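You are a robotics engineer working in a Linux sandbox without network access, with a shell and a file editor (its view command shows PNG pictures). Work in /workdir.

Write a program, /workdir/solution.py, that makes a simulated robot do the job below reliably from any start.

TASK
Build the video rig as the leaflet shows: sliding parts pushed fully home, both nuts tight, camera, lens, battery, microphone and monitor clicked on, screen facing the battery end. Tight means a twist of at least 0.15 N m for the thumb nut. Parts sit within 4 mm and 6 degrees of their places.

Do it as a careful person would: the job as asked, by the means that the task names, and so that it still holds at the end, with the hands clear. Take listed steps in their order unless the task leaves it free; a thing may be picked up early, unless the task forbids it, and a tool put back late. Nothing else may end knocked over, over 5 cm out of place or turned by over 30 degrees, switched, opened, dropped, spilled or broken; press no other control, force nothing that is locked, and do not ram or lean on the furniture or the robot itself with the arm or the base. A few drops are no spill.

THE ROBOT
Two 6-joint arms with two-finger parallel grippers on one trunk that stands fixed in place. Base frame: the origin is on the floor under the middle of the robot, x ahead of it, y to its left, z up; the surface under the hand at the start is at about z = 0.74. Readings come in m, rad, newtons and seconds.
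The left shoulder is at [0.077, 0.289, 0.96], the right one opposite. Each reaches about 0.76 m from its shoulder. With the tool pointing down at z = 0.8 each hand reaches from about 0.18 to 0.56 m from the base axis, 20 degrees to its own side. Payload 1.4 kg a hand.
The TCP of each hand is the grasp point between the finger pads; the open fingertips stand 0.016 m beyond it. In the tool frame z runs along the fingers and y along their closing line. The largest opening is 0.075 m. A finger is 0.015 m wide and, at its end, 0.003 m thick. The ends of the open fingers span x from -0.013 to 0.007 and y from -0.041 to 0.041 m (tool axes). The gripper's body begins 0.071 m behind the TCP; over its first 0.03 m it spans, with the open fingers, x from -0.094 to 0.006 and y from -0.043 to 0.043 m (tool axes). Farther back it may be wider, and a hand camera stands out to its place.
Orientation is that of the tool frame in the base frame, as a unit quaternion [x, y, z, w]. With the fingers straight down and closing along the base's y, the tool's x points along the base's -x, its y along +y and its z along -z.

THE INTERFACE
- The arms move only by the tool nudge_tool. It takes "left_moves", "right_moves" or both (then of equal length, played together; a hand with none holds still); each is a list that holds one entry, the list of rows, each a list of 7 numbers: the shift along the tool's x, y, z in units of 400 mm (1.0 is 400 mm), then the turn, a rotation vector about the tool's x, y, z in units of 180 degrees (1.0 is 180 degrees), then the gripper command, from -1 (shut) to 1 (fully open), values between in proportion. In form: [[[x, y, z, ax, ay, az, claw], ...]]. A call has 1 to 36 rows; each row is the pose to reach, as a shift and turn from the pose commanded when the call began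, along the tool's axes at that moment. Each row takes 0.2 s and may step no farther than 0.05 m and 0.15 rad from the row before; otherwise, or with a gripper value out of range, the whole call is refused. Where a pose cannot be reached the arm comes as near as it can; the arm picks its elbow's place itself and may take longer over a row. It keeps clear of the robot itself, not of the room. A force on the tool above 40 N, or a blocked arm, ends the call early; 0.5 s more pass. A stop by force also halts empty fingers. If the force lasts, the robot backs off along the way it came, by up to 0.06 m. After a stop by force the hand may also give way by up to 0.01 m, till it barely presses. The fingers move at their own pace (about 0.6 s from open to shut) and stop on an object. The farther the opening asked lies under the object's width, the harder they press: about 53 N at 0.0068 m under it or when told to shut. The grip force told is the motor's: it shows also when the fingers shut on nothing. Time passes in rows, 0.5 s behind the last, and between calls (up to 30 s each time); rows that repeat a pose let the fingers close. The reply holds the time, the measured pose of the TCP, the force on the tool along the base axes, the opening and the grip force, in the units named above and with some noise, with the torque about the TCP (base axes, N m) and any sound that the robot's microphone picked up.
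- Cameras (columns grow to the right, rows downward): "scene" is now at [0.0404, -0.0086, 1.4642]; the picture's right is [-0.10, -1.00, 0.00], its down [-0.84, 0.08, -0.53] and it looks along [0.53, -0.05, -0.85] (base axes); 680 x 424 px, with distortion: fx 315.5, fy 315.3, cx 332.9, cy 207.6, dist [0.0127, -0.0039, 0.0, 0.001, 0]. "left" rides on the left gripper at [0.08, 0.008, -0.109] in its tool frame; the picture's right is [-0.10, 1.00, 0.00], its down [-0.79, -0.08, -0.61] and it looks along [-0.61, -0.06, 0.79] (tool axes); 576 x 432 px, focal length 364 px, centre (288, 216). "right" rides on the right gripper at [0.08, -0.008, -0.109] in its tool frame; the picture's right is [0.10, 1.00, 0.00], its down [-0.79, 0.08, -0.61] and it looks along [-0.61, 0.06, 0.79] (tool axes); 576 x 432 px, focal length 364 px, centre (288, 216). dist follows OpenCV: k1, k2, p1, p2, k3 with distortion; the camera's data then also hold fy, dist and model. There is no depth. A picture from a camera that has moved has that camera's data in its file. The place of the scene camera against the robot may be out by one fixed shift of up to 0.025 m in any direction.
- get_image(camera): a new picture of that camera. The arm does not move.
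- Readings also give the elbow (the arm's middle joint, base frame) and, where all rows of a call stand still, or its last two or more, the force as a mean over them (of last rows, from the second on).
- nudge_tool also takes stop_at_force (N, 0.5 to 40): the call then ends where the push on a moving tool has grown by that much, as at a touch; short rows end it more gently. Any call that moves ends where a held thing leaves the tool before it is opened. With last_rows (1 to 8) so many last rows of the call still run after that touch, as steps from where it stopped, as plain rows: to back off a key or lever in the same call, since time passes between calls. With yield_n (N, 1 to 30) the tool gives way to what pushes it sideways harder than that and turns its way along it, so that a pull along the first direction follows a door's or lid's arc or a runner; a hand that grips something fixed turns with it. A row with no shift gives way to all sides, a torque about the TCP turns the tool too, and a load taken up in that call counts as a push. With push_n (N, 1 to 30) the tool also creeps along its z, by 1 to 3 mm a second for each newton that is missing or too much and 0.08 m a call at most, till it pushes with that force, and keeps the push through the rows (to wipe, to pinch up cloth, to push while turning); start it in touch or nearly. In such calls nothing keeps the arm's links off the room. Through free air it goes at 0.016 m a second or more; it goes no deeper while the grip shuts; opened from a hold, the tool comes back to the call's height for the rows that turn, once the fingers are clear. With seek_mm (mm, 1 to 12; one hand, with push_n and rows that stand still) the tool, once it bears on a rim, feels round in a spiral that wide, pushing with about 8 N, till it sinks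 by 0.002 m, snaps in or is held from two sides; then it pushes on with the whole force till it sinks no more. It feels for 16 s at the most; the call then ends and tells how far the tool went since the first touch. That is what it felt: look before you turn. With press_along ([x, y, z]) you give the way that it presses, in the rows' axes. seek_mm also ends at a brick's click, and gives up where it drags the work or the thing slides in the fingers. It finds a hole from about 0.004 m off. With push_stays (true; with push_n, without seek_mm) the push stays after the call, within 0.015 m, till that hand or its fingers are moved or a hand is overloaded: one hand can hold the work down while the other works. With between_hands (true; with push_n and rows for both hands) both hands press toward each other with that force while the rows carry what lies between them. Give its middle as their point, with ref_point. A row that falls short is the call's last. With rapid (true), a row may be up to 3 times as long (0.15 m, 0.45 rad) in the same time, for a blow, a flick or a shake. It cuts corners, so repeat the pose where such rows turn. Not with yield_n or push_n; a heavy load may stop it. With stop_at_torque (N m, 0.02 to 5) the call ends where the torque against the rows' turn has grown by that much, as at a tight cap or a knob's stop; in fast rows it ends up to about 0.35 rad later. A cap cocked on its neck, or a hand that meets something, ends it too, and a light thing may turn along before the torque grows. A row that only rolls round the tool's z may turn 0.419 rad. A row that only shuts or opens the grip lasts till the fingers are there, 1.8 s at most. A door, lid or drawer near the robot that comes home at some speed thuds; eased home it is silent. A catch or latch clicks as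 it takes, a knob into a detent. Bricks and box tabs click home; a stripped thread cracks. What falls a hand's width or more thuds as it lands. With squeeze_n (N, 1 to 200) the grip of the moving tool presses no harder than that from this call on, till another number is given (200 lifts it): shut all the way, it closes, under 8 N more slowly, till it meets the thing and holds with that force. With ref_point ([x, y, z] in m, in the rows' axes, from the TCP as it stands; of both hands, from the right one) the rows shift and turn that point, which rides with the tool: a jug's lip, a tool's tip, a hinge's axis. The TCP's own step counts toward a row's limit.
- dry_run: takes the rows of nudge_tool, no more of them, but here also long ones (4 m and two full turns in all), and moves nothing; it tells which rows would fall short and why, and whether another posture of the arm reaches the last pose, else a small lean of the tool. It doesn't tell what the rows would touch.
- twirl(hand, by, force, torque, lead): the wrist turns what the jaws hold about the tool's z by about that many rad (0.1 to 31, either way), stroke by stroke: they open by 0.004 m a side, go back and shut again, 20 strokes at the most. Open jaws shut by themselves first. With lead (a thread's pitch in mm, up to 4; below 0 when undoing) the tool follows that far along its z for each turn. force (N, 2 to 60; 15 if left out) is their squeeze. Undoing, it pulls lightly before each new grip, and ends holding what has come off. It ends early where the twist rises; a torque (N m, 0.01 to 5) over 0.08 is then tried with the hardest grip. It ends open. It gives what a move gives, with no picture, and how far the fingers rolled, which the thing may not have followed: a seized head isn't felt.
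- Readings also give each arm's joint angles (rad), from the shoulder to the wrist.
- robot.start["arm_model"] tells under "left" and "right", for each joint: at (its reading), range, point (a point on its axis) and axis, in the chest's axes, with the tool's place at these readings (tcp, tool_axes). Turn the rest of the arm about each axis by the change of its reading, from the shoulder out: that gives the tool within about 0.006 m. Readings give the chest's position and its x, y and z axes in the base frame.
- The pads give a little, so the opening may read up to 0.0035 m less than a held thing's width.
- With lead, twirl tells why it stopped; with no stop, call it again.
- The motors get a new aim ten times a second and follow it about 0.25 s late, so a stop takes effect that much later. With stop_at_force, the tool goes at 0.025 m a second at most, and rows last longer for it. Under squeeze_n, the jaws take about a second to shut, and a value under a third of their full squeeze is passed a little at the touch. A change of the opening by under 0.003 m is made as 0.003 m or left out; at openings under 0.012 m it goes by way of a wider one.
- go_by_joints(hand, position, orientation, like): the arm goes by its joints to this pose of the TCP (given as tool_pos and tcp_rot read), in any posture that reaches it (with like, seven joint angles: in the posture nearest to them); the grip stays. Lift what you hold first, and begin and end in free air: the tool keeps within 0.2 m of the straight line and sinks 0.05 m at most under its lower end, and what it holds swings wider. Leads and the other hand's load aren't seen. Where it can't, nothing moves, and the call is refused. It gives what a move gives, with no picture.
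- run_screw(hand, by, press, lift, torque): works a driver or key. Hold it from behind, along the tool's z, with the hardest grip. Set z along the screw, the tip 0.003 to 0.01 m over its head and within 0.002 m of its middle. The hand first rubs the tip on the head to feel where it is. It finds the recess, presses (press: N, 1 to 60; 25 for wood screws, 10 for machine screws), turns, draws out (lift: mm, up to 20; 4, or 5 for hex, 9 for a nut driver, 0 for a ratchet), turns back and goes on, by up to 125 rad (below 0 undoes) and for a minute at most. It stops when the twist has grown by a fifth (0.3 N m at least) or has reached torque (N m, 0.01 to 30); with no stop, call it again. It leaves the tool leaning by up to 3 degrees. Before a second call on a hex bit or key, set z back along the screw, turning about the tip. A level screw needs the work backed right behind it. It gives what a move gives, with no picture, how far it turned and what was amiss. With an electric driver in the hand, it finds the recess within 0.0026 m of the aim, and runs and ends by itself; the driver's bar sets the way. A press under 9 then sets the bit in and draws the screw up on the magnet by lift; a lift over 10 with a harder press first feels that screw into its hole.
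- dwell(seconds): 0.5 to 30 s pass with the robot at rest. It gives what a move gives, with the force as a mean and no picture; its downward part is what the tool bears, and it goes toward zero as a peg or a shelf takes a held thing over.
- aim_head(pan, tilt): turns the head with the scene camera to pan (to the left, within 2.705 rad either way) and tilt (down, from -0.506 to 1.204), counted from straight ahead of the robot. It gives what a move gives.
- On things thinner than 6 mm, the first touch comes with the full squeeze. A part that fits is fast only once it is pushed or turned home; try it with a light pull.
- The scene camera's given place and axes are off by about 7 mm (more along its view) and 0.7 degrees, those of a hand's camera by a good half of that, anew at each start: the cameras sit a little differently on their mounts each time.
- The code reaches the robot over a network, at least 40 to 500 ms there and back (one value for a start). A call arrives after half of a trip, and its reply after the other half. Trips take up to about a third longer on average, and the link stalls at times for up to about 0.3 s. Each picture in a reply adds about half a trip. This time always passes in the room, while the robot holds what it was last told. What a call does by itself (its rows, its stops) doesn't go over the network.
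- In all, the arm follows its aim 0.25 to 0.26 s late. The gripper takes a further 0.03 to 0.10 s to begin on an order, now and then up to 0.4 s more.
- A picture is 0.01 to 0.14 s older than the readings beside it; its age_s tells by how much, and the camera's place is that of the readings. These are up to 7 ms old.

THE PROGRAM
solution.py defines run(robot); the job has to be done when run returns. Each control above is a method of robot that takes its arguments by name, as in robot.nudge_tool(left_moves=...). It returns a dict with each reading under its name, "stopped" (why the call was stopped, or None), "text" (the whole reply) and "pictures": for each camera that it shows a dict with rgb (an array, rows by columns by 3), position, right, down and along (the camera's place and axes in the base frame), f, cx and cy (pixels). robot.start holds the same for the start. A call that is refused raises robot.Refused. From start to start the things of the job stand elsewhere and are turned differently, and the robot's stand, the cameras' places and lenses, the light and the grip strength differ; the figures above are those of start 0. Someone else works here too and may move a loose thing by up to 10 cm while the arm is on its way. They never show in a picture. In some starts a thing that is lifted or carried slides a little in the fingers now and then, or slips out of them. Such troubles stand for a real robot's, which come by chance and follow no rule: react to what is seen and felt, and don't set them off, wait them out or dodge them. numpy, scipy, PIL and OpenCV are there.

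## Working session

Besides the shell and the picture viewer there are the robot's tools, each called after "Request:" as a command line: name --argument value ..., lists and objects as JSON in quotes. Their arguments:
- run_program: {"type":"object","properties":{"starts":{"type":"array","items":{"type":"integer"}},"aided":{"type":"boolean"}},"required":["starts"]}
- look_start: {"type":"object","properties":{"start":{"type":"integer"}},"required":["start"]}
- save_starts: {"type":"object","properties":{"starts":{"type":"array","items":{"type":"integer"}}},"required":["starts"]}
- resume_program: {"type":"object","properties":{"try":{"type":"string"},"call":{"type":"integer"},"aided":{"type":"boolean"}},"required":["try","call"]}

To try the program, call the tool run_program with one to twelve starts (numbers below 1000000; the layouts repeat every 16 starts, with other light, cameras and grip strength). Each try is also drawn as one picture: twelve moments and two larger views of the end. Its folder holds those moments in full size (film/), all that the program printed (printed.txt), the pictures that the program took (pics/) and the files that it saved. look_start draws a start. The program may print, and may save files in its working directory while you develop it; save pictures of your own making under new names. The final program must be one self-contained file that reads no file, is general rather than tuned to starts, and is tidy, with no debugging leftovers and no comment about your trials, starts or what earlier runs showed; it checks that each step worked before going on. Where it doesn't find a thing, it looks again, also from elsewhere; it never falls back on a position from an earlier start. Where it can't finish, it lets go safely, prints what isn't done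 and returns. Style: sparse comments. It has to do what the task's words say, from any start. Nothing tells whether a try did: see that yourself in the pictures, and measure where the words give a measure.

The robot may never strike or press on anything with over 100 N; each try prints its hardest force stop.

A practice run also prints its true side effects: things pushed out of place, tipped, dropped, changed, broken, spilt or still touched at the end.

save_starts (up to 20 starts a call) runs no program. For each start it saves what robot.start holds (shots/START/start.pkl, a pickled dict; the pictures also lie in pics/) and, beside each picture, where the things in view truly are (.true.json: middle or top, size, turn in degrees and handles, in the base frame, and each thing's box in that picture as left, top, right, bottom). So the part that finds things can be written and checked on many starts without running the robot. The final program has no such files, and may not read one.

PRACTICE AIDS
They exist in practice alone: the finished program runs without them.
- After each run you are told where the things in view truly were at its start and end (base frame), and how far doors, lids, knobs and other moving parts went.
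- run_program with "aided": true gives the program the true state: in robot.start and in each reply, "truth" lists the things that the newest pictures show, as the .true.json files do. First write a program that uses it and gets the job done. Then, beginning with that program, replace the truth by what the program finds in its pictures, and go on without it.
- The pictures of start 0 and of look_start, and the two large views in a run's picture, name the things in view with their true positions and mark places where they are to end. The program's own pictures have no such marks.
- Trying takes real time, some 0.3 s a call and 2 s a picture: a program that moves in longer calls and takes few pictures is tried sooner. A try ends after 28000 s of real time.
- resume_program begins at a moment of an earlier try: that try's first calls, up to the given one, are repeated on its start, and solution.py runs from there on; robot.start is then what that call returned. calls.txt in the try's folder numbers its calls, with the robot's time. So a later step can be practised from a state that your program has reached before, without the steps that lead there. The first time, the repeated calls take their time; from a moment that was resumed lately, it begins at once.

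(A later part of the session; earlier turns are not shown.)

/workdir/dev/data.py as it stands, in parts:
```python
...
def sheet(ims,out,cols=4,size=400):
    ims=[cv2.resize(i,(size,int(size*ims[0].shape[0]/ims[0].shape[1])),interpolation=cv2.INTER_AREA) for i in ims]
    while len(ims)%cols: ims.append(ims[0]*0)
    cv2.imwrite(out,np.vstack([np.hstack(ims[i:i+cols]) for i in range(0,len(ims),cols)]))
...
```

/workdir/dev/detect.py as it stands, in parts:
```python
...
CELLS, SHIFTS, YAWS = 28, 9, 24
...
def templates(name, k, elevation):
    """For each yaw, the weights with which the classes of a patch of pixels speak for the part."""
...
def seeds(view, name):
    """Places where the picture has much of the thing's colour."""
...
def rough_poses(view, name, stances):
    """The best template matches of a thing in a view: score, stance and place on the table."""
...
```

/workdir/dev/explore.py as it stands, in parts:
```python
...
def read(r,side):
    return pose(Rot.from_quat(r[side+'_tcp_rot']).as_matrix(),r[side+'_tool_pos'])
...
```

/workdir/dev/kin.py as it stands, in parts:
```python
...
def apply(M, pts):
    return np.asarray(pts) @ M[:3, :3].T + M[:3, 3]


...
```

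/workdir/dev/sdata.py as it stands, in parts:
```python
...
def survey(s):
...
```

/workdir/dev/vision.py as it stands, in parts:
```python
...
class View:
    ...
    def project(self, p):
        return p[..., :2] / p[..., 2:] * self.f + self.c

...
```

```bash
cd /workdir/dev && cat space.py arm.py detect.py dettest.py sdata.py data.py; cat ../solution.py
```

```text
import functools
from hand import *

# Sections of a finger in mm: z, back edge, thickness.
FINGER = np.array([(16, -5, 3), (0, -17, 4), (-15, -31, 6.5), (-34, -50, 14), (-48, -94, 20), (-66, -94, 24)])


@functools.cache
def hand_shape(side, opening):
    """Balls (x, y, z, radius) over the hand's surface, for an opening in mm."""
    balls = []
    for z in (16, 12, 8, 3, -3, -9, -15, -24, -34, -41, -48, -57, -66):
        back, thick = (np.interp(-z, -FINGER[:, 0], FINGER[:, k]) for k in (1, 2))
        for x in np.linspace(back, 7.7, int((7.7 - back) / (5 if z > -20 else 14)) + 2):
            balls += [(x, s * (opening / 2 + t), z, 0) for s in (1, -1) for t in (0, thick)]
    balls += [(x, y, -80, 13) for x in np.linspace(-81, -5, 5) for y in np.linspace(-36, 36, 5)]
    balls += [(-44, 0, z, 33) for z in (-110, -135, -160, -185)] + [(x, 0, -122, 14) for x in (0, 20, 40, 60)]
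    balls += [(x, 6 * SIDE[side] + y, z, 14) for x, z in ((78, -131), (96, -115), (92, -135), (82, -114))
              for y in (-12, 12)]
    return np.array(balls) / 1000


def link_balls(side, q):
    p = chain(side, q)[1]
    t = np.linspace(0, 1, 7)[:, None]
    return np.column_stack([np.vstack([p[2] + t * (p[3] - p[2]), p[3] + t[3::3] * (p[4] - p[3])]), np.full(9, 0.042)])


def placed(M, balls):
    return np.column_stack([apply(M, balls[:, :3]), balls[:, 3]])


def skin_balls(model, M):
    return np.column_stack([apply(M, model.skin), np.zeros(len(model.skin))])


def room_distance(balls):
    """To the robot's own stand and to the leaflet."""
    x, y, z, r = balls.T
    stand = np.maximum(x - 0.165, np.minimum(z - 0.91, np.maximum(np.abs(y) - 0.1, x - 0.1)))
    leaflet = np.maximum(np.maximum(0.7 + 0.2 * (z - TABLE) - x, np.abs(y - 0.04) - 0.28), z - 1.03)
    return (np.minimum(stand, leaflet) - r).min()


def table_distance(balls):
    return (balls[:, 2] - balls[:, 3]).min() - TABLE


def body_distance(balls, bodies, enough=0.03):
    for model, M in bodies:
        p = (balls[:, :3] - M[:3, 3]) @ M[:3, :3]
        near = (np.abs(p - model.centre) - model.size / 2).max(1) - balls[:, 3] < enough
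        if near.any():
            enough = min(enough, (model.distance(p[near]) - balls[near, 3]).min())
    return enough
from space import *

STIFFNESS = np.array([80., 80, 80, 40, 10, 10])
FRICTION = np.array([4, 12, 8, 8, 7, 7]) / 1000
SHAKE = np.array([12, 22, -20, 20, 18, 18]) / 1000
FULL = 0.075


class Trouble(Exception):
    pass


def picture_pose(picture):
    axes = np.array([picture[k] for k in ('right', 'down', 'along')]).T
    return pose(Rot.from_matrix(axes).as_matrix(), picture['position'])


def droop(q):
    """Rough gravity moments at the shoulder, elbow and wrist."""
    wrist = 1.6 * np.sin(q[..., 1] + q[..., 2] + q[..., 3])
    elbow = wrist + 4.8 * np.sin(q[..., 1] + q[..., 2] - FORE_BEND)
    return np.stack([elbow + 7.6 * np.sin(q[..., 1]), elbow, wrist], -1)


class Arm:
    """One arm. Poses and joint angles are the true ones, as far as the calibration knows them."""

    def __init__(self, robot, side):
        self.robot, self.side = robot, side
        self.errors = np.r_[np.zeros(6), 0.003, 0, 0.008]
        self.bias, self.opening, self.load, self.blocks = np.zeros(6), FULL, None, {}
        self.note(robot.start)
        self.aim, self.goal, self.in_step = fk(side, self.read), self.tool, False
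        picture = robot.start['pictures'][side]
        self.mount = inv(self.aim) @ picture_pose(picture)

    def note(self, reply):
        s, self.reply = self.side, reply
        q = np.delete(reply[s + '_joint angles'], 2)
        J = jacobian(s, q)[:3]
        self.read = q + J.T @ np.linalg.solve(J @ J.T + 0.02 * np.eye(3), reply[s + '_tool_pos'] - fk(s, q)[:3, 3])
        self.width, self.force = reply[s + '_gripper_width'], np.array(reply[s + '_wrist_force'])

    def error_at(self, q):
        e = np.broadcast_to(self.errors[:6], q.shape).copy()
        e[..., 1:4] += self.errors[6:] * droop(q)
        return e

    @property
    def q(self):
        return self.read + self.error_at(self.read)

    @property
    def tool(self):
        return fk(self.side, self.q)

    def solve(self, M):
        """True joint angles for tool poses, and how much slack they leave."""
        q = ik_all(self.side, np.asarray(M))
        return q, np.minimum(slack(q - self.error_at(q)), slack(q) + 0.05)

    def send(self, poses, **options):
        rows = []
        for M in poses:
            twist = twist_between(self.aim, M)
            rows.append([*(twist[:3] / 0.4).tolist(), *(twist[3:] / PI).tolist(), float(2 * self.opening / FULL - 1)])
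        self.note(self.robot.nudge_tool(**{self.side + '_moves': [rows]}, **options))
        self.aim = poses[-1]
        if self.reply['stopped'] or 'push_n' in options:
            self.lose_step()
        return self.reply['stopped']

    def lose_step(self):
        self.aim, self.goal, self.in_step = fk(self.side, self.read), self.tool, False

    def get_in_step(self):
        """Makes the robot's commanded pose known again. Needs free air."""
        if not self.in_step:
            self.aim = fk(self.side, np.clip(self.read, Q_MIN + 0.01, Q_MAX - 0.01))
            self.note(self.robot.go_by_joints(hand=self.side, position=self.aim[:3, 3].tolist(),
                                              orientation=Rot.from_matrix(self.aim[:3, :3]).as_quat().tolist()))
            self.in_step = True

    def yield_to(self, q, force, point):
        """Joint offsets with which the soft arm exerts this force at this point."""
        return jacobian(self.side, q, point)[:3].T @ force / STIFFNESS

    def play(self, qs, **options):
        """Commands these joint angles, a row each, with the load's weight made up for."""
        poses = [self.aim]
        for q in qs:
            aim = q - self.error_at(q) + self.bias
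            if self.load:
                weight, centre = self.load
                aim = aim + self.yield_to(q, weight * Z, apply(fk(self.side, q), centre))
            poses += line(poses[-1], fk(self.side, np.clip(aim, Q_MIN + 0.002, Q_MAX - 0.002)), 0.048, 0.145)
        poses = poses[1:]
        while poses:
            n = next((i for i, M in enumerate(poses) if i == 36 or gap(self.aim, M)[1] > 2.7), len(poses))
            if self.send(poses[:n], **options):
                if 'stop_at_force' in options:
                    return True
                raise Trouble(f'the {self.side} arm stopped: {self.reply["stopped"]}')
            poses = poses[n:]
        return False

    def path_to(self, M, step):
        q, room = self.solve([self.goal] + line(self.goal, M, step, 4 * step + 0.02))
        if room[1:].min() < -0.02:
            raise Trouble(f'the {self.side} arm cannot reach')
        q[0] = np.where(np.isnan(q[0]), q[1], q[0])
        return q[1:] + FRICTION * np.tanh(np.diff(q, axis=0) / 0.002), q[-1]

    def shaken(self, q):
        """Rows that shake the joints' friction out around q."""
        return [q + SHAKE * (-0.72) ** i for i in range(7)] + [q]

    def slide(self, M, step=0.015, shake=False, **options):
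        qs, q = self.path_to(M, step)
        self.goal = M
        return self.play([*qs, *(self.shaken(q) if shake else [])], **options)

    def settle(self, M, within=0.0015, tries=3, point=np.zeros(3)):
        """Goes straight to M and corrects until the point of the tool reads within so much of its place."""
        self.slide(M, shake=True)
        q = self.solve(M)[0]
        for _ in range(tries):
            if np.linalg.norm(apply(self.tool, point) - apply(M, point)) < within:
                break
            self.bias = np.clip(self.bias + 0.6 * (q - self.q), -0.04, 0.04)
            self.play(self.shaken(q))

    def grip(self, opening, **options):
        self.opening = float(np.clip(opening, 0, FULL))
        self.send([self.aim], **options)

    def view(self):
        picture = self.robot.get_image(camera=self.side)['pictures'][self.side]
        key = round(self.width / 0.002)
        if key not in self.blocks:
            self.blocks[key] = hand_depth(picture, self.side, key * 0.002, self.mount)
        view = View(picture, self.blocks[key])
        view.pose = self.tool @ self.mount
        view.up, view.arm, view.read = view.pose[2, :3], self, self.read
        return view
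from space import *


def stance(name, R=np.eye(3)):
    """The pose of a part that lies turned by R, with its middle over the origin and the table at z = 0."""
    model = MODELS[name]
    return pose(R, -np.r_[(R @ model.centre)[:2], (model.skin @ R[2]).min()])


def on_table(x, y, yaw):
    return pose(rz(yaw), (x, y, TABLE))


QUARTER = PI / 2
# The ways in which each thing can lie: the usual ones, and those after a fall.
USUAL = {name: [np.eye(3)] for name in SHAPES}
USUAL.update(camera=[np.eye(3), rx(QUARTER), rx(-QUARTER)], battery=[np.eye(3), ry(QUARTER)],
             mic=[np.eye(3), rx(1.6), rx(-1.6)], monitor=[np.eye(3), ry(-1.69)], filter=[ry(QUARTER)])
FALLEN = {'focus': [ry(1.3), ry(-1.3)], 'matte': [ry(QUARTER), ry(-QUARTER)], 'lens': [ry(-QUARTER)],
          'camera': [ry(QUARTER), ry(-QUARTER)], 'battery': [rx(QUARTER), rx(PI)], 'monitor': [ry(1.69)],
          'nut': [rx(PI), ry(QUARTER)]}
STANCES = {name: [stance(name, R) for R in USUAL[name] + FALLEN.get(name, [])] for name in SHAPES}
ANCHOR = {'focus': 'red', 'nut': 'red', 'battery': 'orange', 'plate': 'light', 'mic': 'yellow', 'rod': 'light',
          'monitor': 'dark', 'filter': 'blue', 'full filter rest': 'blue', 'full rod rest': 'wood',
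          'rod rest': 'wood', 'lens rest': 'wood', 'filter rest': 'wood'}
CELLS, SHIFTS, YAWS = 28, 9, 24


def billboard(n, cell):
    u = (np.arange(n) - (n - 1) / 2) * cell
    return np.stack([*np.meshgrid(u, u), np.ones((n, n))], -1)


def facing(direction):
    right = unit(np.cross(direction, Z) + 1e-9 * Y)
    return np.column_stack([right, np.cross(unit(direction), right), unit(direction)])


def rim(mask):
    return (cv2.dilate(mask.astype(np.uint8), np.ones((5, 5), np.uint8)[1:-1, 1:-1]) > 0) & ~mask


@functools.cache
def templates(name, k, elevation):
    """For each yaw, the weights with which the classes of a patch of pixels speak for the part."""
    model, S, distance = MODELS[name], STANCES[name][k], 0.45
    R = facing(np.array([np.cos(elevation), 0, -np.sin(elevation)]))
    eye = inv(pose(R, apply(S, model.centre) - distance * R[:, 2]))
    rays = billboard(CELLS, 2.3 * model.radius / CELLS / distance).reshape(-1, 3)
    out = []
    for yaw in np.arange(YAWS) * 2 * PI / YAWS:
        _, body, _, _, paint = cast_rays(rays, [(model, eye @ pose(rz(yaw)) @ S)])
        mask = body >= 0
        ring = rim(mask.reshape(CELLS, CELLS)).ravel()
        out.append(AGREES[paint] * (0.6 * mask / mask.sum() + 0.4 * ring / ring.sum())[:, None])
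    return np.array(out, np.float32).reshape(YAWS, -1)


def on_level(view, rays, z):
    """Where rays, given in the base frame, meet this height."""
    eye = view.pose[:3, 3]
    return eye + rays * ((z - eye[2]) / np.minimum(rays[..., 2:], -1e-3))


def seeds(view, name):
    """Places where the picture has much of the thing's colour."""
    small = view.classes[1::3, 1::3]
    table = np.argwhere(cv2.erode((small == 0).astype(np.uint8), np.ones((3, 3), np.uint8)))[:, ::-1]
    if len(table) < 50:
        return []
    hull = cv2.fillConvexPoly(np.zeros(small.shape, np.uint8), cv2.convexHull(table.astype(np.int32)), 1)
    mask = (small == CLASSES.index(ANCHOR.get(name, 'dark'))) & (cv2.dilate(hull, np.ones((7, 7), np.uint8)) > 0)
    if name == 'monitor':
        mask |= small == CLASSES.index('screen')
    sigma = 0.4 * MODELS[name].radius * view.f / 3 / (1.15 * (view.pose[2, 3] - TABLE))
    density = cv2.GaussianBlur(mask.astype(np.float32), (0, 0), sigma)
    v, u = np.nonzero((density >= cv2.dilate(density, np.ones((5, 5), np.uint8))) & (density > 0.05))
    order = np.argsort(-density[v, u])
    places = on_level(view, view.rays(np.column_stack([u, v])[order] * 3.0 + 1) @ view.pose[:3, :3].T, TABLE + 0.02)
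    return [p for p in places if 0.1 < p[0] < 0.82 and abs(p[1]) < 0.8 and
            np.linalg.norm(p - view.pose[:3, 3]) < 0.68][:8]


def rough_poses(view, name, stances):
    """The best template matches of a thing in a view: score, stance and place on the table."""
    model, found = MODELS[name], []
    for seed in seeds(view, name):
        d = seed - view.pose[:3, 3]
        R = facing(d)
        rays = billboard(CELLS + 2 * SHIFTS, 2.3 * model.radius / CELLS / np.linalg.norm(d)) @ R.T
        patch = view.class_at(view.project(rays @ view.pose[:3, :3]))
        onehot = np.eye(len(CLASSES), dtype=np.float32)[patch]
        windows = np.lib.stride_tricks.sliding_window_view(onehot, (CELLS, CELLS, len(CLASSES)))
        windows = windows.reshape((2 * SHIFTS + 1) ** 2, -1)
        for k in stances:
            score = windows @ templates(name, k, round(np.arcsin(-R[2, 2]) * 5) / 5).T
            best = score.max(0)
            for j in np.flatnonzero((best >= np.roll(best, 1)) & (best > np.roll(best, -1)) & (best > 0.68)):
                row, col = np.array(divmod(score[:, j].argmax(), 2 * SHIFTS + 1)) + CELLS // 2
                ray = rays[row - 1:row + 1, col - 1:col + 1].mean((0, 1))
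                p = on_level(view, ray, TABLE + apply(STANCES[name][k], model.centre)[2])
                found.append((best[j], k, on_table(p[0], p[1], np.arctan2(d[1], d[0]) + j * 2 * PI / YAWS)))
    found.sort(key=lambda f: -f[0])
    return [f for f in found[:8 if name == 'nut' else 4] if f[0] > found[0][0] - 0.15]


def patch_of(view, model, M, n=44):
    c = apply(M, model.centre)
    R = facing(c[[2, 0, 1]])[[1, 2, 0]]
    rays = billboard(n, 2.5 * model.radius / n / max(np.linalg.norm(c), 1.3 * model.radius)).reshape(-1, 3) @ R.T
    rays[:, 2] = np.maximum(rays[:, 2], 1e-3)
    return view.project(rays)


def agreement(view, model, M, others=()):
    """How much of a part shows at pose M, how well its colours agree, and how much of its rim is as expected."""
    uv = patch_of(view, model, M)
    depth, body, _, _, paint, _ = view.cast(uv, [(model, M), *others])
    whole = np.isfinite(cast_rays(view.rays(uv), [(model, M)])[0])
    seen = view.class_at(uv)
    good, shown = AGREES[paint, seen], seen < len(CLASSES) - 1
    inside, ring = shown & (body == 0), shown & rim(whole.reshape(44, 44)).ravel()
    return inside.sum() / max(whole.sum(), 1), good[inside].sum() / max(inside.sum(), 1), \
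        good[ring].sum() / max(ring.sum(), 1)


def preference(view, model, A, B, others=()):
    """How much better the colours agree with pose B than with A, where the two differ in paint."""
    uv = patch_of(view, model, A, 70)
    uv = uv[view.inside(uv)]
    if not len(uv):
        return 0.0
    a, b = (view.cast(uv, [(model, M), *others]) for M in (A, B))
    i = np.flatnonzero((a[1] == 0) & (b[1] == 0) & (a[4] != b[4]) & (view.block_depth(uv) > a[0]))
    if not len(i):
        return 0.0
    seen = np.log(view.sample(view.soft, uv[i]) + 8)
    off = [np.minimum(np.abs(seen - np.log(r[5][i] + 8)).mean(1), 0.8) for r in (a, b)]
    return np.sum(off[0] - off[1]) / np.sum(a[1] == 0)
from sdata import *
from detect import *
KINDS=['base','full rod rest','full lens rest','full filter rest','focus','matte','plate','camera','battery','nut','mic','monitor']
def prior(M,P):
    A=adjoint(inv(M)); B=adjoint(inv(M)@P); return A@spread(0.006,0.035)@A.T+B@np.diag([1e-5,1e-5,0,0,0,0.02])@B.T
rows=[]
for s in map(int,sys.argv[1:]):
    A,V,T=survey(s); t0=time.time(); n=0
    for i,v in enumerate(V):
        C=inv(v.pose)
        for name in KINDS:
            for sc,k,P in rough_poses(v,name,range(len(USUAL[name]))):
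                M=C@P@STANCES[name][k]; f=Fit(v,MODELS[name],M,prior(M,C@P)); ag=agreement(v,MODELS[name],f.M); n+=1
                W=v.pose@f.M; tn={'full lens rest':'lens','full filter rest':'filter','full rod rest':'rod rest'}.get(name,name)
                e=min((np.linalg.norm((apply(W,MODELS[name].centre)-apply(Mt,MODELS[tn].centre))[:2]),gap(W,Mt)[1]) for nn,Mt in T if nn==tn)
                rows.append((s,i,name,k,sc,f.score,f.n,*ag,*e))
    print(s,n,time.time()-t0)
pickle.dump(rows,open('tmp/det.pkl','wb'))
for name in KINDS:
    R=[r for r in rows if r[2]==name and r[7]>0.5]
    q=lambda r:r[5]*r[8]*(0.5+0.5*r[9])
    print(name)
    for s in map(int,sys.argv[1:]):
        print('  ',s,' '.join(f"{q(r):.2f}{'' if r[10]<0.04 and (r[11]<0.3 or name in('nut','full rod rest','full filter rest')) else 'f' if r[10]<0.04 else 'X'}" for r in sorted([r for r in R if r[0]==s],key=q,reverse=True)[:12]))
import sys; sys.path.insert(0,'/workdir/dev')
from arm import *
from data import NAMES,true_pose,draw,sheet
import pickle,glob,time
class Fake:
    def __init__(s,start): s.start=start
def survey(s):
    st,log=pickle.load(open(glob.glob(f'/workdir/runs/01[34]_start{s}/log.pkl')[0],'rb'))
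    A={side:Arm(Fake(st),side) for side in SIDE}; V=[]
    for side,a in A.items():
        L=[l for l in log if l['side']==side]
        a.mount=find_mount(side,[(View(st['pictures'][side]),0.075)]+[(View(l['pic']),l['width']) for l in L[:2]],a.mount)
        for l in L[:-1]:
            a.read,a.width=l['read'],l['width']; a.robot.get_image=lambda camera,l=l:{'pictures':{camera:l['pic']}}
            V.append(a.view())
    T={}
    for l in log:
        for t in l['truth']:
            if t['name'] in NAMES: T[t['name'],tuple(np.round(t['centre'],2))]=t
    return A,V,[true_pose(t) for t in T.values()]
import sys; sys.path.insert(0,'/workdir/dev')
import pickle
from hand import *
from explore import truths,CAM
NAMES={'rig base':'base','support rod':'rod','focus unit':'focus','matte box':'matte','filter frame':'filter','top plate':'plate','box camera':'camera','camera lens':'lens','rig battery':'battery','thumb nut':'nut','camera microphone':'mic','camera monitor':'monitor','rod rest':'rod rest','lens rest':'lens rest','filter rest':'filter rest'}
def campose(p): return pose(Rot.from_matrix(np.array([p['right'],p['down'],p['along']]).T).as_matrix(),p['position'])
def true_pose(t):
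    n=NAMES[t['name']]; y=np.radians(t['yaw']); k=np.radians(t['tilt']); R=rz(y)
    if t['tilt']>45:
        if n in('camera','mic'): R=R@rx(k)
        if n=='rod': R=rz(y-PI/2)
        if n=='lens': R=rz(y+PI/2)
        if n=='battery': R=R@ry(k)
        if n=='monitor': R=R@ry(k)@rz(PI)
    return n,pose(R,np.array(t['centre'])-R@MODELS[n].centre)
import functools
@functools.cache
def mount(s,side):
    d=pickle.load(open(f'/workdir/shots/{s}/start.pkl','rb'))
    return find_mount(side,[(View(d['pictures'][side]),0.075)],CAM[side])
@functools.cache
def open_block(s,side):
    d=pickle.load(open(f'/workdir/shots/{s}/start.pkl','rb'))
    return hand_depth(d['pictures'][side],side,0.075,mount(s,side))
def draw(view,bodies,sc=2,crop=None,gamma=0.55,others=True):
    im=cv2.resize((255*(view.rgb[...,::-1]/255)**gamma).astype(np.uint8),None,fx=sc,fy=sc,interpolation=cv2.INTER_CUBIC)
    pts=[]
    for k,(m,M) in enumerate(bodies):
        e=Edges(view,m,M,[b for j,b in enumerate(bodies) if j!=k] if others else [],5)
        if e.n<8: continue
        w=e.match(M,0.8)[3]
        for uv,ww in zip(e.uv,w):
            x,y=np.rint((uv+0.5)*sc-0.5).astype(int); im[y:y+2,x:x+2]=(0,255,0) if ww>0.4 else (255,0,255)
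        if crop==k: pts=e.uv
    if crop is not None and len(pts):
        lo,hi=pts.min(0),pts.max(0); c=(lo+hi)/2*sc; h=(hi-lo).max()*sc*0.55+8
        im=cv2.getRectSubPix(im,(int(2*h),int(2*h)),tuple(map(float,c)))
    return im[::-1,::-1].copy()
def sheet(ims,out,cols=4,size=400):
    ims=[cv2.resize(i,(size,int(size*ims[0].shape[0]/ims[0].shape[1])),interpolation=cv2.INTER_AREA) for i in ims]
    while len(ims)%cols: ims.append(ims[0]*0)
    cv2.imwrite(out,np.vstack([np.hstack(ims[i:i+cols]) for i in range(0,len(ims),cols)]))
def views(name,starts=(1,12)):
    for s in starts:
        log=pickle.load(open(f'/workdir/runs/006_start{s}/log.pkl','rb'))
        th=[true_pose(t) for t in truths(s) if t['name'] in NAMES]
        for i,l in enumerate(log):
            if name is None or NAMES[l['name']]==name:
                yield s,i,l,View(l['pic'],open_block(s,l['side'])),inv(campose(l['pic'])@inv(CAM[l['side']])@mount(s,l['side'])),th
import sys; sys.path.insert(0,'/workdir/dev')
from arm import *
import pickle
SURVEY=np.array([(0.35, -0.14, 2.03, 1.3, 1.21, 0.48),(0.72, 0.67, 0.83, 1.43, 1.98, -1.57),(0.12, -0.06, 1.78, 1.27, 2.0, -1.41),(0.1, 0.58, 0.89, 1.38, 1.6, -1.7),
(-0.64, 0.37, 1.39, 1.28, 1.58, -1.69),(-0.89, 0.37, 1.39, 1.28, 1.58, -1.69),(-0.35, 0.58, 0.89, 1.38, 1.54, 1.7),(-0.11, 0.37, 1.39, 1.28, 1.56, 1.69),(-0.9,-0.1,1.7,1.4,PI/2,0)])
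def run(robot):
    A={s:Arm(robot,s) for s in SIDE}; log=[]
    def go(a,q):
        n=int(np.abs(q-a.q).max()/0.12)+1
        a.play([a.q+(q-a.q)*(i+1)/n for i in range(n)])
    for a in A.values(): a.get_in_step()
    go(A['right'],SURVEY[-1])
    for a in A.values():
        for k,q in enumerate(SURVEY):
            if k==1: a.opening=0
            go(a,q)
            r=robot.get_image(camera=a.side); log.append(dict(side=a.side,pic=r['pictures'][a.side],read=a.read,width=a.width,nominal=a.mount,truth=r['truth']))
    pickle.dump((robot.start,log),open('log.pkl','wb'))
```

```bash
cd /workdir && cat dev/topview.py dev/explore.py; ls tmp | head -50; ls runs/013_start16 runs/013_start16/*/ | head -40; cat shots/0/pics/000_scene.true.json | head -c 1500
```

```text
import sys; sys.path.insert(0,'/workdir/dev')
from data import *
def top(bodies,extra=None,sc=380,label=''):
    W,H=int(1.3*sc),int(0.78*sc); im=np.full((H,W,3),235,np.uint8)
    px=lambda p:np.rint(np.c_[(0.68-p[:,1])*sc,(0.80-p[:,0])*sc]).astype(np.int32)
    for s in (1,-1):
        c=px(np.array([[0.06,0.3*s]]))[0]; cv2.circle(im,tuple(map(int,c)),int(0.5*sc),(200,200,200)); cv2.circle(im,tuple(map(int,c)),3,(0,0,0),-1)
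    for n,M in sorted(bodies,key=lambda b:'rest' not in b[0]):
        m=MODELS[n]
        for lo,hi,p in zip(m.lo,m.hi,m.paint):
            P=apply(M,corners(*zip(lo,hi))); cv2.fillConvexPoly(im,cv2.convexHull(px(P)),tuple(RGB[p][::-1]))
        if n=='base':
            for y in(-0.045,0.045): cv2.polylines(im,[px(apply(M,[(-0.0775,y,0),(-0.21,y,0)]))],False,(255,0,255))
    cv2.putText(im,label,(3,14),0,0.5,(0,0,255),1); return im
if __name__=='__main__':
    ims=[]
    for s in range(16):
        th=[true_pose(t) for t in truths(s) if t['name'] in NAMES]
        b=[t for t in truths(s) if t['name']=='rig base'][0]
        ims.append(top(th,label=f"{s} {b['centre'][:2]} {b['yaw']} n={len(th)}"))
    cv2.imwrite('tmp/m.png',np.vstack([np.hstack(ims[i:i+4]) for i in range(0,16,4)]))
import numpy as np, pickle, os
from kin import *
CAM={'left':np.array([[-0.0976,-0.787,-0.6092,0.0804],[0.9952,-0.0772,-0.0598,0.0086],[0,-0.6121,0.7908,-0.1106],[0,0,0,1]]),
     'right':np.array([[0.0973,-0.787,-0.6092,0.0803],[0.9953,0.0769,0.0595,-0.0091],[0,-0.6121,0.7908,-0.1083],[0,0,0,1]])}
for k in CAM: CAM[k][:3,:3]=Rot.from_matrix(CAM[k][:3,:3]).as_matrix()
def read(r,side):
    return pose(Rot.from_quat(r[side+'_tcp_rot']).as_matrix(),r[side+'_tool_pos'])
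def joints(r,side): return np.delete(r[side+'_joint angles'],2)
class Arm:
    def __init__(s,robot,side):
        s.robot,s.side=robot,side; s.last=robot.start; s.cmd=read(s.last,side); s.claw=1.0; s.synced=False
    def goj(s,M):
        s.last=s.robot.go_by_joints(hand=s.side,position=M[:3,3].tolist(),orientation=Rot.from_matrix(M[:3,:3]).as_quat().tolist())
        s.cmd=M.copy(); return s.last
    def rows(s,Ms,**kw):
        for i in range(0,len(Ms),36):
            rows=[]
            for M in Ms[i:i+36]:
                D=inv(s.cmd)@M
                rows.append([*(D[:3,3]/0.4).tolist(),*(rlog(D[:3,:3])/PI).tolist(),float(s.claw)])
            s.last=s.robot.nudge_tool(**{s.side+'_moves':[rows]},**kw)
            s.cmd=Ms[i:i+36][-1].copy()
            if s.last['stopped']: print('STOPPED',s.last['stopped']); break
        return s.last
    def line(s,M,step=0.04,hold=0,**kw):
        d=M[:3,3]-s.cmd[:3,3]; w=rlog(s.cmd[:3,:3].T@M[:3,:3])
        n=int(max(np.linalg.norm(d)/step,np.linalg.norm(w)/0.14))+1
        return s.rows([pose(s.cmd[:3,:3]@rexp(w*t),s.cmd[:3,3]+d*t) for t in np.arange(1,n+1)/n]+[M]*hold,**kw)
    def grip(s,w,n=1,**kw):
        s.claw=float(np.clip(2*w/0.075-1,-1,1)); return s.rows([s.cmd]*n,**kw)
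    def snap(s,log,**extra):
        r=s.robot.get_image(camera=s.side); p=r['pictures'][s.side]
        log.append(dict(side=s.side,pic=p,tool=read(s.last,s.side),q=joints(s.last,s.side),width=s.last[s.side+'_gripper_width'],truth=r.get('truth'),cmd=s.cmd.copy(),**extra))
        return r
HULL=np.array([[x,y,z] for x,ys,z in [(-0.013,(.041,0),0.016),(0.007,(.041,0),0.016),(0.007,(.05,),-0.03),(-0.04,(.05,),-0.03),(-0.094,(.06,0),-0.071),(0.006,(.06,0),-0.071),(-0.094,(.05,),-0.11),(0.1,(.03,),-0.11),(0.075,(.03,),-0.09),(-0.08,(.035,),-0.2),(-0.01,(.035,),-0.2)] for y0 in ys for y in {y0,-y0}])
def looks(side,target,eye,v=-0.2):
    """tool poses with the camera at eye, seeing target at picture height v"""
    out=[]
    d=unit(np.array(target)-eye)
    R0=rexp(unit(np.cross(Z,d)+1e-9)*np.arccos(d[2]))
    for roll in np.radians(np.arange(0,360,10)):
        M=pose(R0@rz(roll)@rx(np.arctan(v)),eye)@inv(CAM[side])
        q=ik(side,M,0.05)
        if q is not None: out.append((M,q))
    return out
import json,glob
def truths(s):
    th={}
    for c in ['scene','left','right']:
        for t in json.load(open(f'/workdir/shots/{s}/pics/000_{c}.true.json'))['things']:
            th[(t['name'],tuple(t['centre']))]=t
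    return list(th.values())
def dense_hull():
    pts=[]
    for z,x0,x1,y in [(0.016,-0.013,0.007,.041),(-0.005,-0.025,0.007,.048),(-0.03,-0.045,0.007,.055),(-0.05,-0.07,0.007,.06),(-0.071,-0.094,0.007,.065),(-0.1,-0.094,0.1,.05),(-0.13,-0.08,0.1,.04),(-0.18,-0.085,0,.04),(-0.24,-0.1,0,.05)]:
        for x in np.linspace(x0,x1,int((x1-x0)/0.02)+2):
            for yy in np.linspace(-y,y,6): pts.append((x,yy,z))
    return np.array(pts)
DH=dense_hull()
def clearance(M,things,side,q):
    h=np.vstack([apply(M,DH)]); d=h[:,2].min()-0.74
    for t in things:
        r=np.hypot(*sorted(t['size'])[1:])/2
        dd=np.maximum(np.hypot(*(h[:,:2]-t['centre'][:2]).T)-r,h[:,2]-t['foot_top_z'][1])
        d=min(d,dd.min())
    lf=h[(h[:,1]>-0.27)&(h[:,1]<0.36)&(h[:,2]<1.05)]
    if len(lf): d=min(d,(0.63+(lf[:,2]-0.74)*0.3-lf[:,0]).min())
    d=min(d,np.maximum(h[:,0]-0.17,h[:,2]-0.95).min())
    return d
a.py
col.pkl
det.pkl
fing.py
kinobs.pkl
m.png
m0.png
m1.png
m2.png
m3.png
runs/013_start16:
calls.txt
film
film.png
log.pkl
pics
printed.txt
solution.py

runs/013_start16/film/:
00_0s.png
01_6s.png
02_14s.png
03_20s.png
04_27s.png
05_34s.png
06_34s.png
07_42s.png
08_47s.png
09_58s.png
10_65s.png
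11_66s.png

runs/013_start16/pics/:
000_left.json
000_left.png
000_right.json
000_right.png
000_scene.json
000_scene.png
006_left.json
006_left.png
008_left.json
008_left.png
011_left.json
011_left.png
013_left.json
013_left.png
016_left.json
016_left.png
{"time_s": 0.0, "things": [{"name": "rig base", "centre": [0.541, 0.092, 0.769], "size": [0.165, 0.13, 0.058], "yaw": -150.0, "tilt": 0, "foot_top_z": [0.74, 0.798], "box": [253, 162, 309, 229]}, {"name": "support rod", "centre": [0.411, 0.327, 0.759], "size": [0.015, 0.015, 0.2], "yaw": 162.0, "tilt": 90, "foot_top_z": [0.752, 0.767], "box": [135, 231, 196, 250]}, {"name": "support rod", "centre": [0.459, 0.312, 0.759], "size": [0.015, 0.015, 0.2], "yaw": 162.0, "tilt": 90, "foot_top_z": [0.752, 0.767], "box": [146, 214, 204, 232]}, {"name": "focus unit", "centre": [0.622, 0.274, 0.774], "size": [0.046, 0.115, 0.069], "yaw": -104.0, "tilt": 0, "foot_top_z": [0.74, 0.809], "box": [190, 167, 199, 188]}, {"name": "matte box", "centre": [0.588, 0.398, 0.794], "size": [0.04, 0.104, 0.109], "yaw": -81.0, "tilt": 0, "foot_top_z": [0.74, 0.849], "box": [132, 161, 170, 203]}, {"name": "top plate", "centre": [0.655, -0.251, 0.749], "size": [0.172, 0.044, 0.018], "yaw": 36.0, "tilt": 0, "foot_top_z": [0.74, 0.758], "box": [364, 139, 380, 155]}, {"name": "box camera", "centre": [0.356, -0.018, 0.769], "size": [0.09, 0.058, 0.088], "yaw": 102.0, "tilt": 90, "foot_top_z": [0.74, 0.798], "box": [294, 232, 340, 277]}, {"name": "camera lens", "centre": [0.366, 0.14, 0.77], "size": [0.048, 0.048, 0.083], "yaw": -179.0, "tilt": 90, "foot_top_z": [0.744, 0.796], "box": [229, 240, 268, 264]}, {"name": "rig battery", "centre": [0.457, -0.438, 0.756], "size": [0.032, 0.056, 0.06], "yaw": 93.0, "ti
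```

Request:
look_start --start 4

```text
clock: 0.0
left_tool_pos: [0.3091, 0.1253, 0.9982]
left_tcp_rot: [0.003, 1.0, -0.01, 0.003]
left_wrist_force: [-0.7, 0.4, -0.3]
left_moment: [-0.01, 0.04, 0.02]
left_gripper_width: 0.075
left_gripper_force: 0.0
left_joint angles: [0.531, 0.253, 0.0, 1.466, 1.405, 1.555, 0.525]
left_elbow: [0.134, 0.256, 1.2158]
right_tool_pos: [0.2852, -0.174, 0.9988]
right_tcp_rot: [0.001, 1.0, 0.008, 0.003]
right_wrist_force: [0.6, 0.3, -0.4]
right_moment: [0.01, 0.01, 0.0]
right_gripper_width: 0.075
right_gripper_force: 0.0
right_joint angles: [0.431, 0.086, 0.0, 1.66, 1.384, 1.559, 0.431]
right_elbow: [0.0992, -0.282, 1.2229]
chest position: [0.0, 0.0, 0.9601]
chest axes: [[1.0, -0.0002, 0.0], [0.0002, 1.0, 0.0], [0.0, 0.0, 1.0]]
head pan, tilt: [0.232, 1.112]
pictures: runs/014_start4/pics/000_scene.png, runs/014_start4/pics/000_right.png, runs/014_start4/pics/000_left.png
```

```bash
cd /workdir && export OMP_NUM_THREADS=1 OPENBLAS_NUM_THREADS=1 && python3 dev/topview.py; cp tmp/m.png tmp/top.png
```

```text
(no output)
```

View /workdir/tmp/top.png

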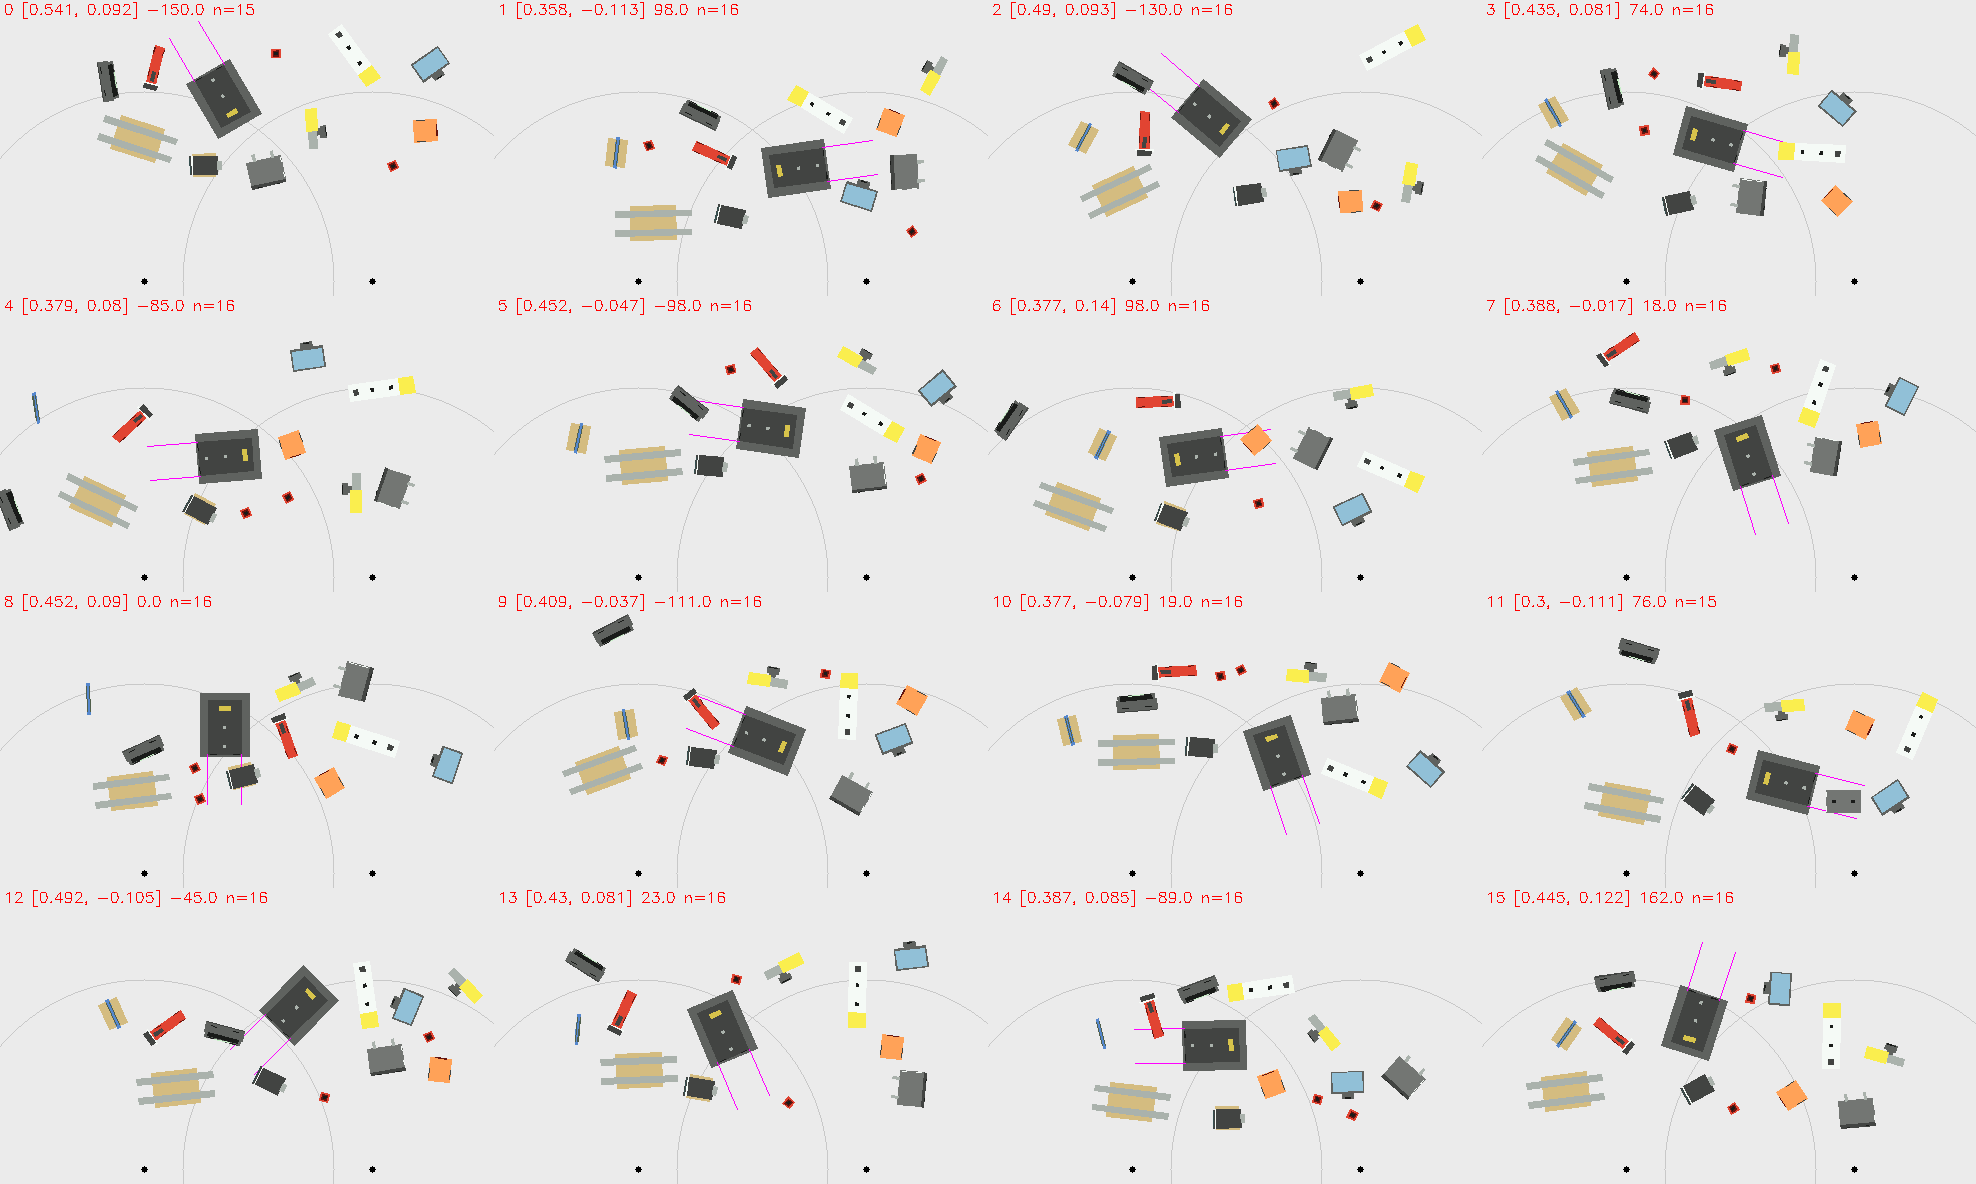

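View /workdir/runs/014_start4/pics/000_scene.png

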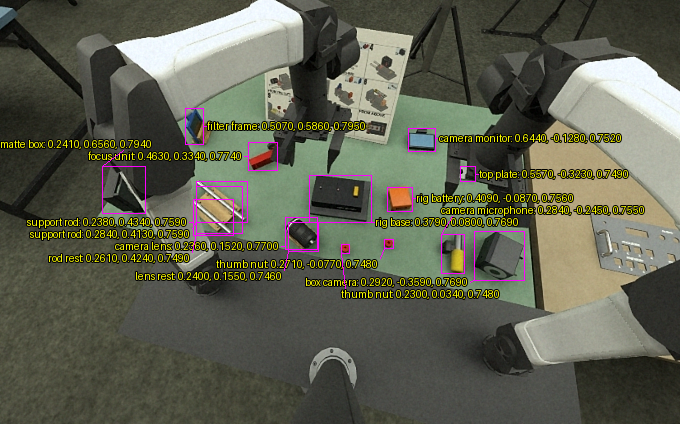

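```bash
cd /workdir && export OMP_NUM_THREADS=1 OPENBLAS_NUM_THREADS=1 && cat > tmp/a.py <<'E'
import sys; sys.path.insert(0,'/workdir/dev')
from sdata import *
from detect import *
A,V,T=survey(16)
print([(n,M[:3,3].round(3)) for n,M in T if n=='nut'])
for i,v in enumerate(V):
    s=seeds(v,'nut'); r=rough_poses(v,'nut',[0])
    print(i,np.round(s,2).tolist(),[(round(float(a),2),P[:2,3].round(2).tolist()) for a,k,P in r])
E
python3 tmp/a.py
```

```text
[('nut', array([ 0.365, -0.353,  0.74 ])), ('nut', array([ 0.66 , -0.045,  0.74 ]))]
0 [[0.33, -0.29, 0.76], [0.58, 0.01, 0.76]] []
1 [[0.64, -0.0, 0.76]] []
2 [[0.63, 0.29, 0.76]] []
3 [[0.62, 0.28, 0.76], [0.63, 0.28, 0.76], [0.58, 0.3, 0.76], [0.62, 0.01, 0.76]] []
4 [] []
5 [] []
6 [] []
7 [[0.57, 0.28, 0.76]] []
8 [[0.61, -0.05, 0.76]] []
9 [[0.59, 0.22, 0.76], [0.64, -0.06, 0.76]] []
10 [[0.35, -0.37, 0.76], [0.61, -0.09, 0.76], [0.61, -0.08, 0.76]] []
11 [[0.63, -0.09, 0.76]] []
12 [[0.34, -0.36, 0.76]] []
13 [[0.33, -0.36, 0.76]] []
14 [[0.36, -0.36, 0.76], [0.36, -0.36, 0.76]] []
15 [[0.36, -0.35, 0.76]] []
```

```bash
cd /workdir && export OMP_NUM_THREADS=1 OPENBLAS_NUM_THREADS=1 && python3 - <<'E'
s=open('dev/detect.py').read()
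s=s.replace("best = score.max(0)\n","best = score.max(0) - 1e-4 * np.arange(YAWS)\n")
open('dev/detect.py','w').write(s)
E
python3 tmp/a.py; python3 dev/dettest.py 18 19 20
```

```text
[('nut', array([ 0.365, -0.353,  0.74 ])), ('nut', array([ 0.66 , -0.045,  0.74 ]))]
0 [[0.33, -0.29, 0.76], [0.58, 0.01, 0.76]] []
1 [[0.64, -0.0, 0.76]] []
2 [[0.63, 0.29, 0.76]] []
3 [[0.62, 0.28, 0.76], [0.63, 0.28, 0.76], [0.58, 0.3, 0.76], [0.62, 0.01, 0.76]] []
4 [] []
5 [] []
6 [] []
7 [[0.57, 0.28, 0.76]] []
8 [[0.61, -0.05, 0.76]] []
9 [[0.59, 0.22, 0.76], [0.64, -0.06, 0.76]] []
10 [[0.35, -0.37, 0.76], [0.61, -0.09, 0.76], [0.61, -0.08, 0.76]] []
11 [[0.63, -0.09, 0.76]] []
12 [[0.34, -0.36, 0.76]] []
13 [[0.33, -0.36, 0.76]] []
14 [[0.36, -0.36, 0.76], [0.36, -0.36, 0.76]] []
15 [[0.36, -0.35, 0.76]] []
18 350 28.194777011871338
19 311 26.071226119995117
20 312 26.457650423049927
base
   18 0.82 0.81 0.79 0.79 0.62f 0.59f 0.50f 0.44f 0.26X 0.26X 0.24X 0.23X
   19 0.82 0.80 0.69f 0.58f 0.50f 0.21f 0.18X 0.18X 0.18X 0.17X 0.17X 0.16X
   20 0.87 0.80 0.79 0.75 0.65f 0.64f 0.52f 0.52f 0.41f 0.26X 0.20f 0.20X
full rod rest
   18 0.68 0.68 0.66 0.63 0.63 0.61 0.61 0.60 0.55 0.37X
   19 0.66 0.66 0.60 0.59 0.56 0.56 0.56 0.56
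   20 0.65 0.65 0.63 0.63 0.63 0.62 0.61 0.61
full lens rest
   18 0.56 0.54 0.52 0.46 0.44 0.40f 0.35 0.29f 0.28f 0.27X 0.25f 0.23f
   19 0.54 0.53 0.50 0.43 0.41 0.38 0.29f 0.29f 0.28f 0.26f 0.24f 0.22f
   20 0.53 0.52 0.48 0.45 0.33X 0.31 0.30X 0.27f 0.26f 0.26f 0.23X 0.22f
full filter rest
   18 0.66 0.66 0.57 0.57 0.54 0.53 0.40 0.39
   19 0.61 0.61 0.56 0.56
   20 0.59 0.59
focus
   18 0.65 0.59 0.56 0.50 0.48 0.09X
   19 0.56 0.52 0.39 0.32f
   20 0.61 0.56 0.55 0.54
matte
   18 0.76 0.69 0.65 0.51 0.38X 0.27X 0.27X 0.26X 0.25f 0.25X 0.22X 0.22X
   19 0.76 0.73 0.60 0.57 0.36X 0.30X 0.27X 0.27f 0.25f 0.25X 0.24X 0.24X
   20 0.54 0.27X 0.27X 0.26X 0.19f 0.19X 0.19X 0.19X 0.18X 0.18X 0.17X 0.17X
plate
   18 0.74 0.74 0.63 0.47X 0.27X 0.16X
   19 0.76 0.74 0.71 0.52 0.51X 0.34X 0.33X
   20 0.89 0.79 0.76 0.74 0.57f 0.42f 0.37f 0.33f
camera
   18 0.77f 0.70f 0.70 0.67 0.66f 0.62f 0.60 0.54f 0.52f 0.52f 0.44f 0.40f
   19 0.77 0.70 0.67 0.65f 0.61f 0.61f 0.52f 0.46f 0.41X 0.41f 0.39X 0.39X
   20 0.75 0.68f 0.68 0.59f 0.57 0.50f 0.50f 0.50f 0.48f 0.47f 0.46f 0.46f
battery
   18 0.68 0.65 0.63 0.59 0.55f 0.54f 0.53 0.52f 0.48f 0.40f 0.39f 0.37
   19 0.62 0.60 0.51 0.51 0.45 0.44 0.43f 0.40f 0.38f 0.36f 0.36f 0.33f
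   20 0.69f 0.68 0.66f 0.66 0.61 0.46f 0.42f 0.42f 0.37f 0.36f 0.31f 0.31f
nut
   18 0.34
   19 0.37X 0.37
   20 0.36X 0.36X 0.36X
mic
   18 0.64 0.59f 0.55 0.53f 0.53 0.50 0.46 0.45f 0.34f 0.32f 0.26f 0.24f
   19 0.57 0.52 0.48 0.48 0.33f 0.33f 0.27f 0.20X 0.17f
   20 0.62 0.61 0.61 0.52f 0.47 0.47f 0.39X 0.30f 0.24f 0.20f
monitor
   18 0.71 0.68 0.62X 0.62X 0.46X 0.46 0.39 0.31f 0.30X 0.30X 0.29f 0.26X
   19 0.71 0.64 0.53 0.39f 0.37f 0.31X 0.30X 0.27X 0.25X 0.24X 0.24X 0.22X
   20 0.80 0.69 0.55 0.44X 0.43X 0.42X 0.40X 0.38 0.34X 0.34X 0.33f 0.29f
```

```bash
cd /workdir && export OMP_NUM_THREADS=1 OPENBLAS_NUM_THREADS=1 && cat > tmp/a.py <<'E'
import sys; sys.path.insert(0,'/workdir/dev')
from sdata import *
from detect import *
PAL=np.array([(0,160,0),(40,40,40),(255,255,255),(255,0,0),(255,128,0),(255,255,0),(200,170,110),(0,0,255),(120,200,255),(255,0,255),(0,255,255)],np.uint8)
ims=[]
for s in (16,18,20):
  A,V,T=survey(s); k=0
  for i,v in enumerate(V):
    for p in seeds(v,'nut'):
        if min(np.linalg.norm(p[:2]-M[:2,3]) for n,M in T if n=='nut')<0.06 and k<4:
            uv=v.project(apply(inv(v.pose),p)); k+=1
            ims.append(cv2.getRectSubPix(v.rgb[...,::-1].astype(np.uint8),(60,60),tuple(map(float,uv))))
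            ims.append(cv2.getRectSubPix(PAL[v.classes][...,::-1].copy(),(60,60),tuple(map(float,uv.round()))))
sheet([cv2.resize(i,None,fx=3,fy=3,interpolation=cv2.INTER_NEAREST) for i in ims],'tmp/m.png',8,180)
print(MODELS['nut'].radius,templates('nut',0,1.0).sum(1)[:3])
E
python3 tmp/a.py
```

```text
0.017515778601021423 [1.5999999 1.5999999 1.5999999]
```

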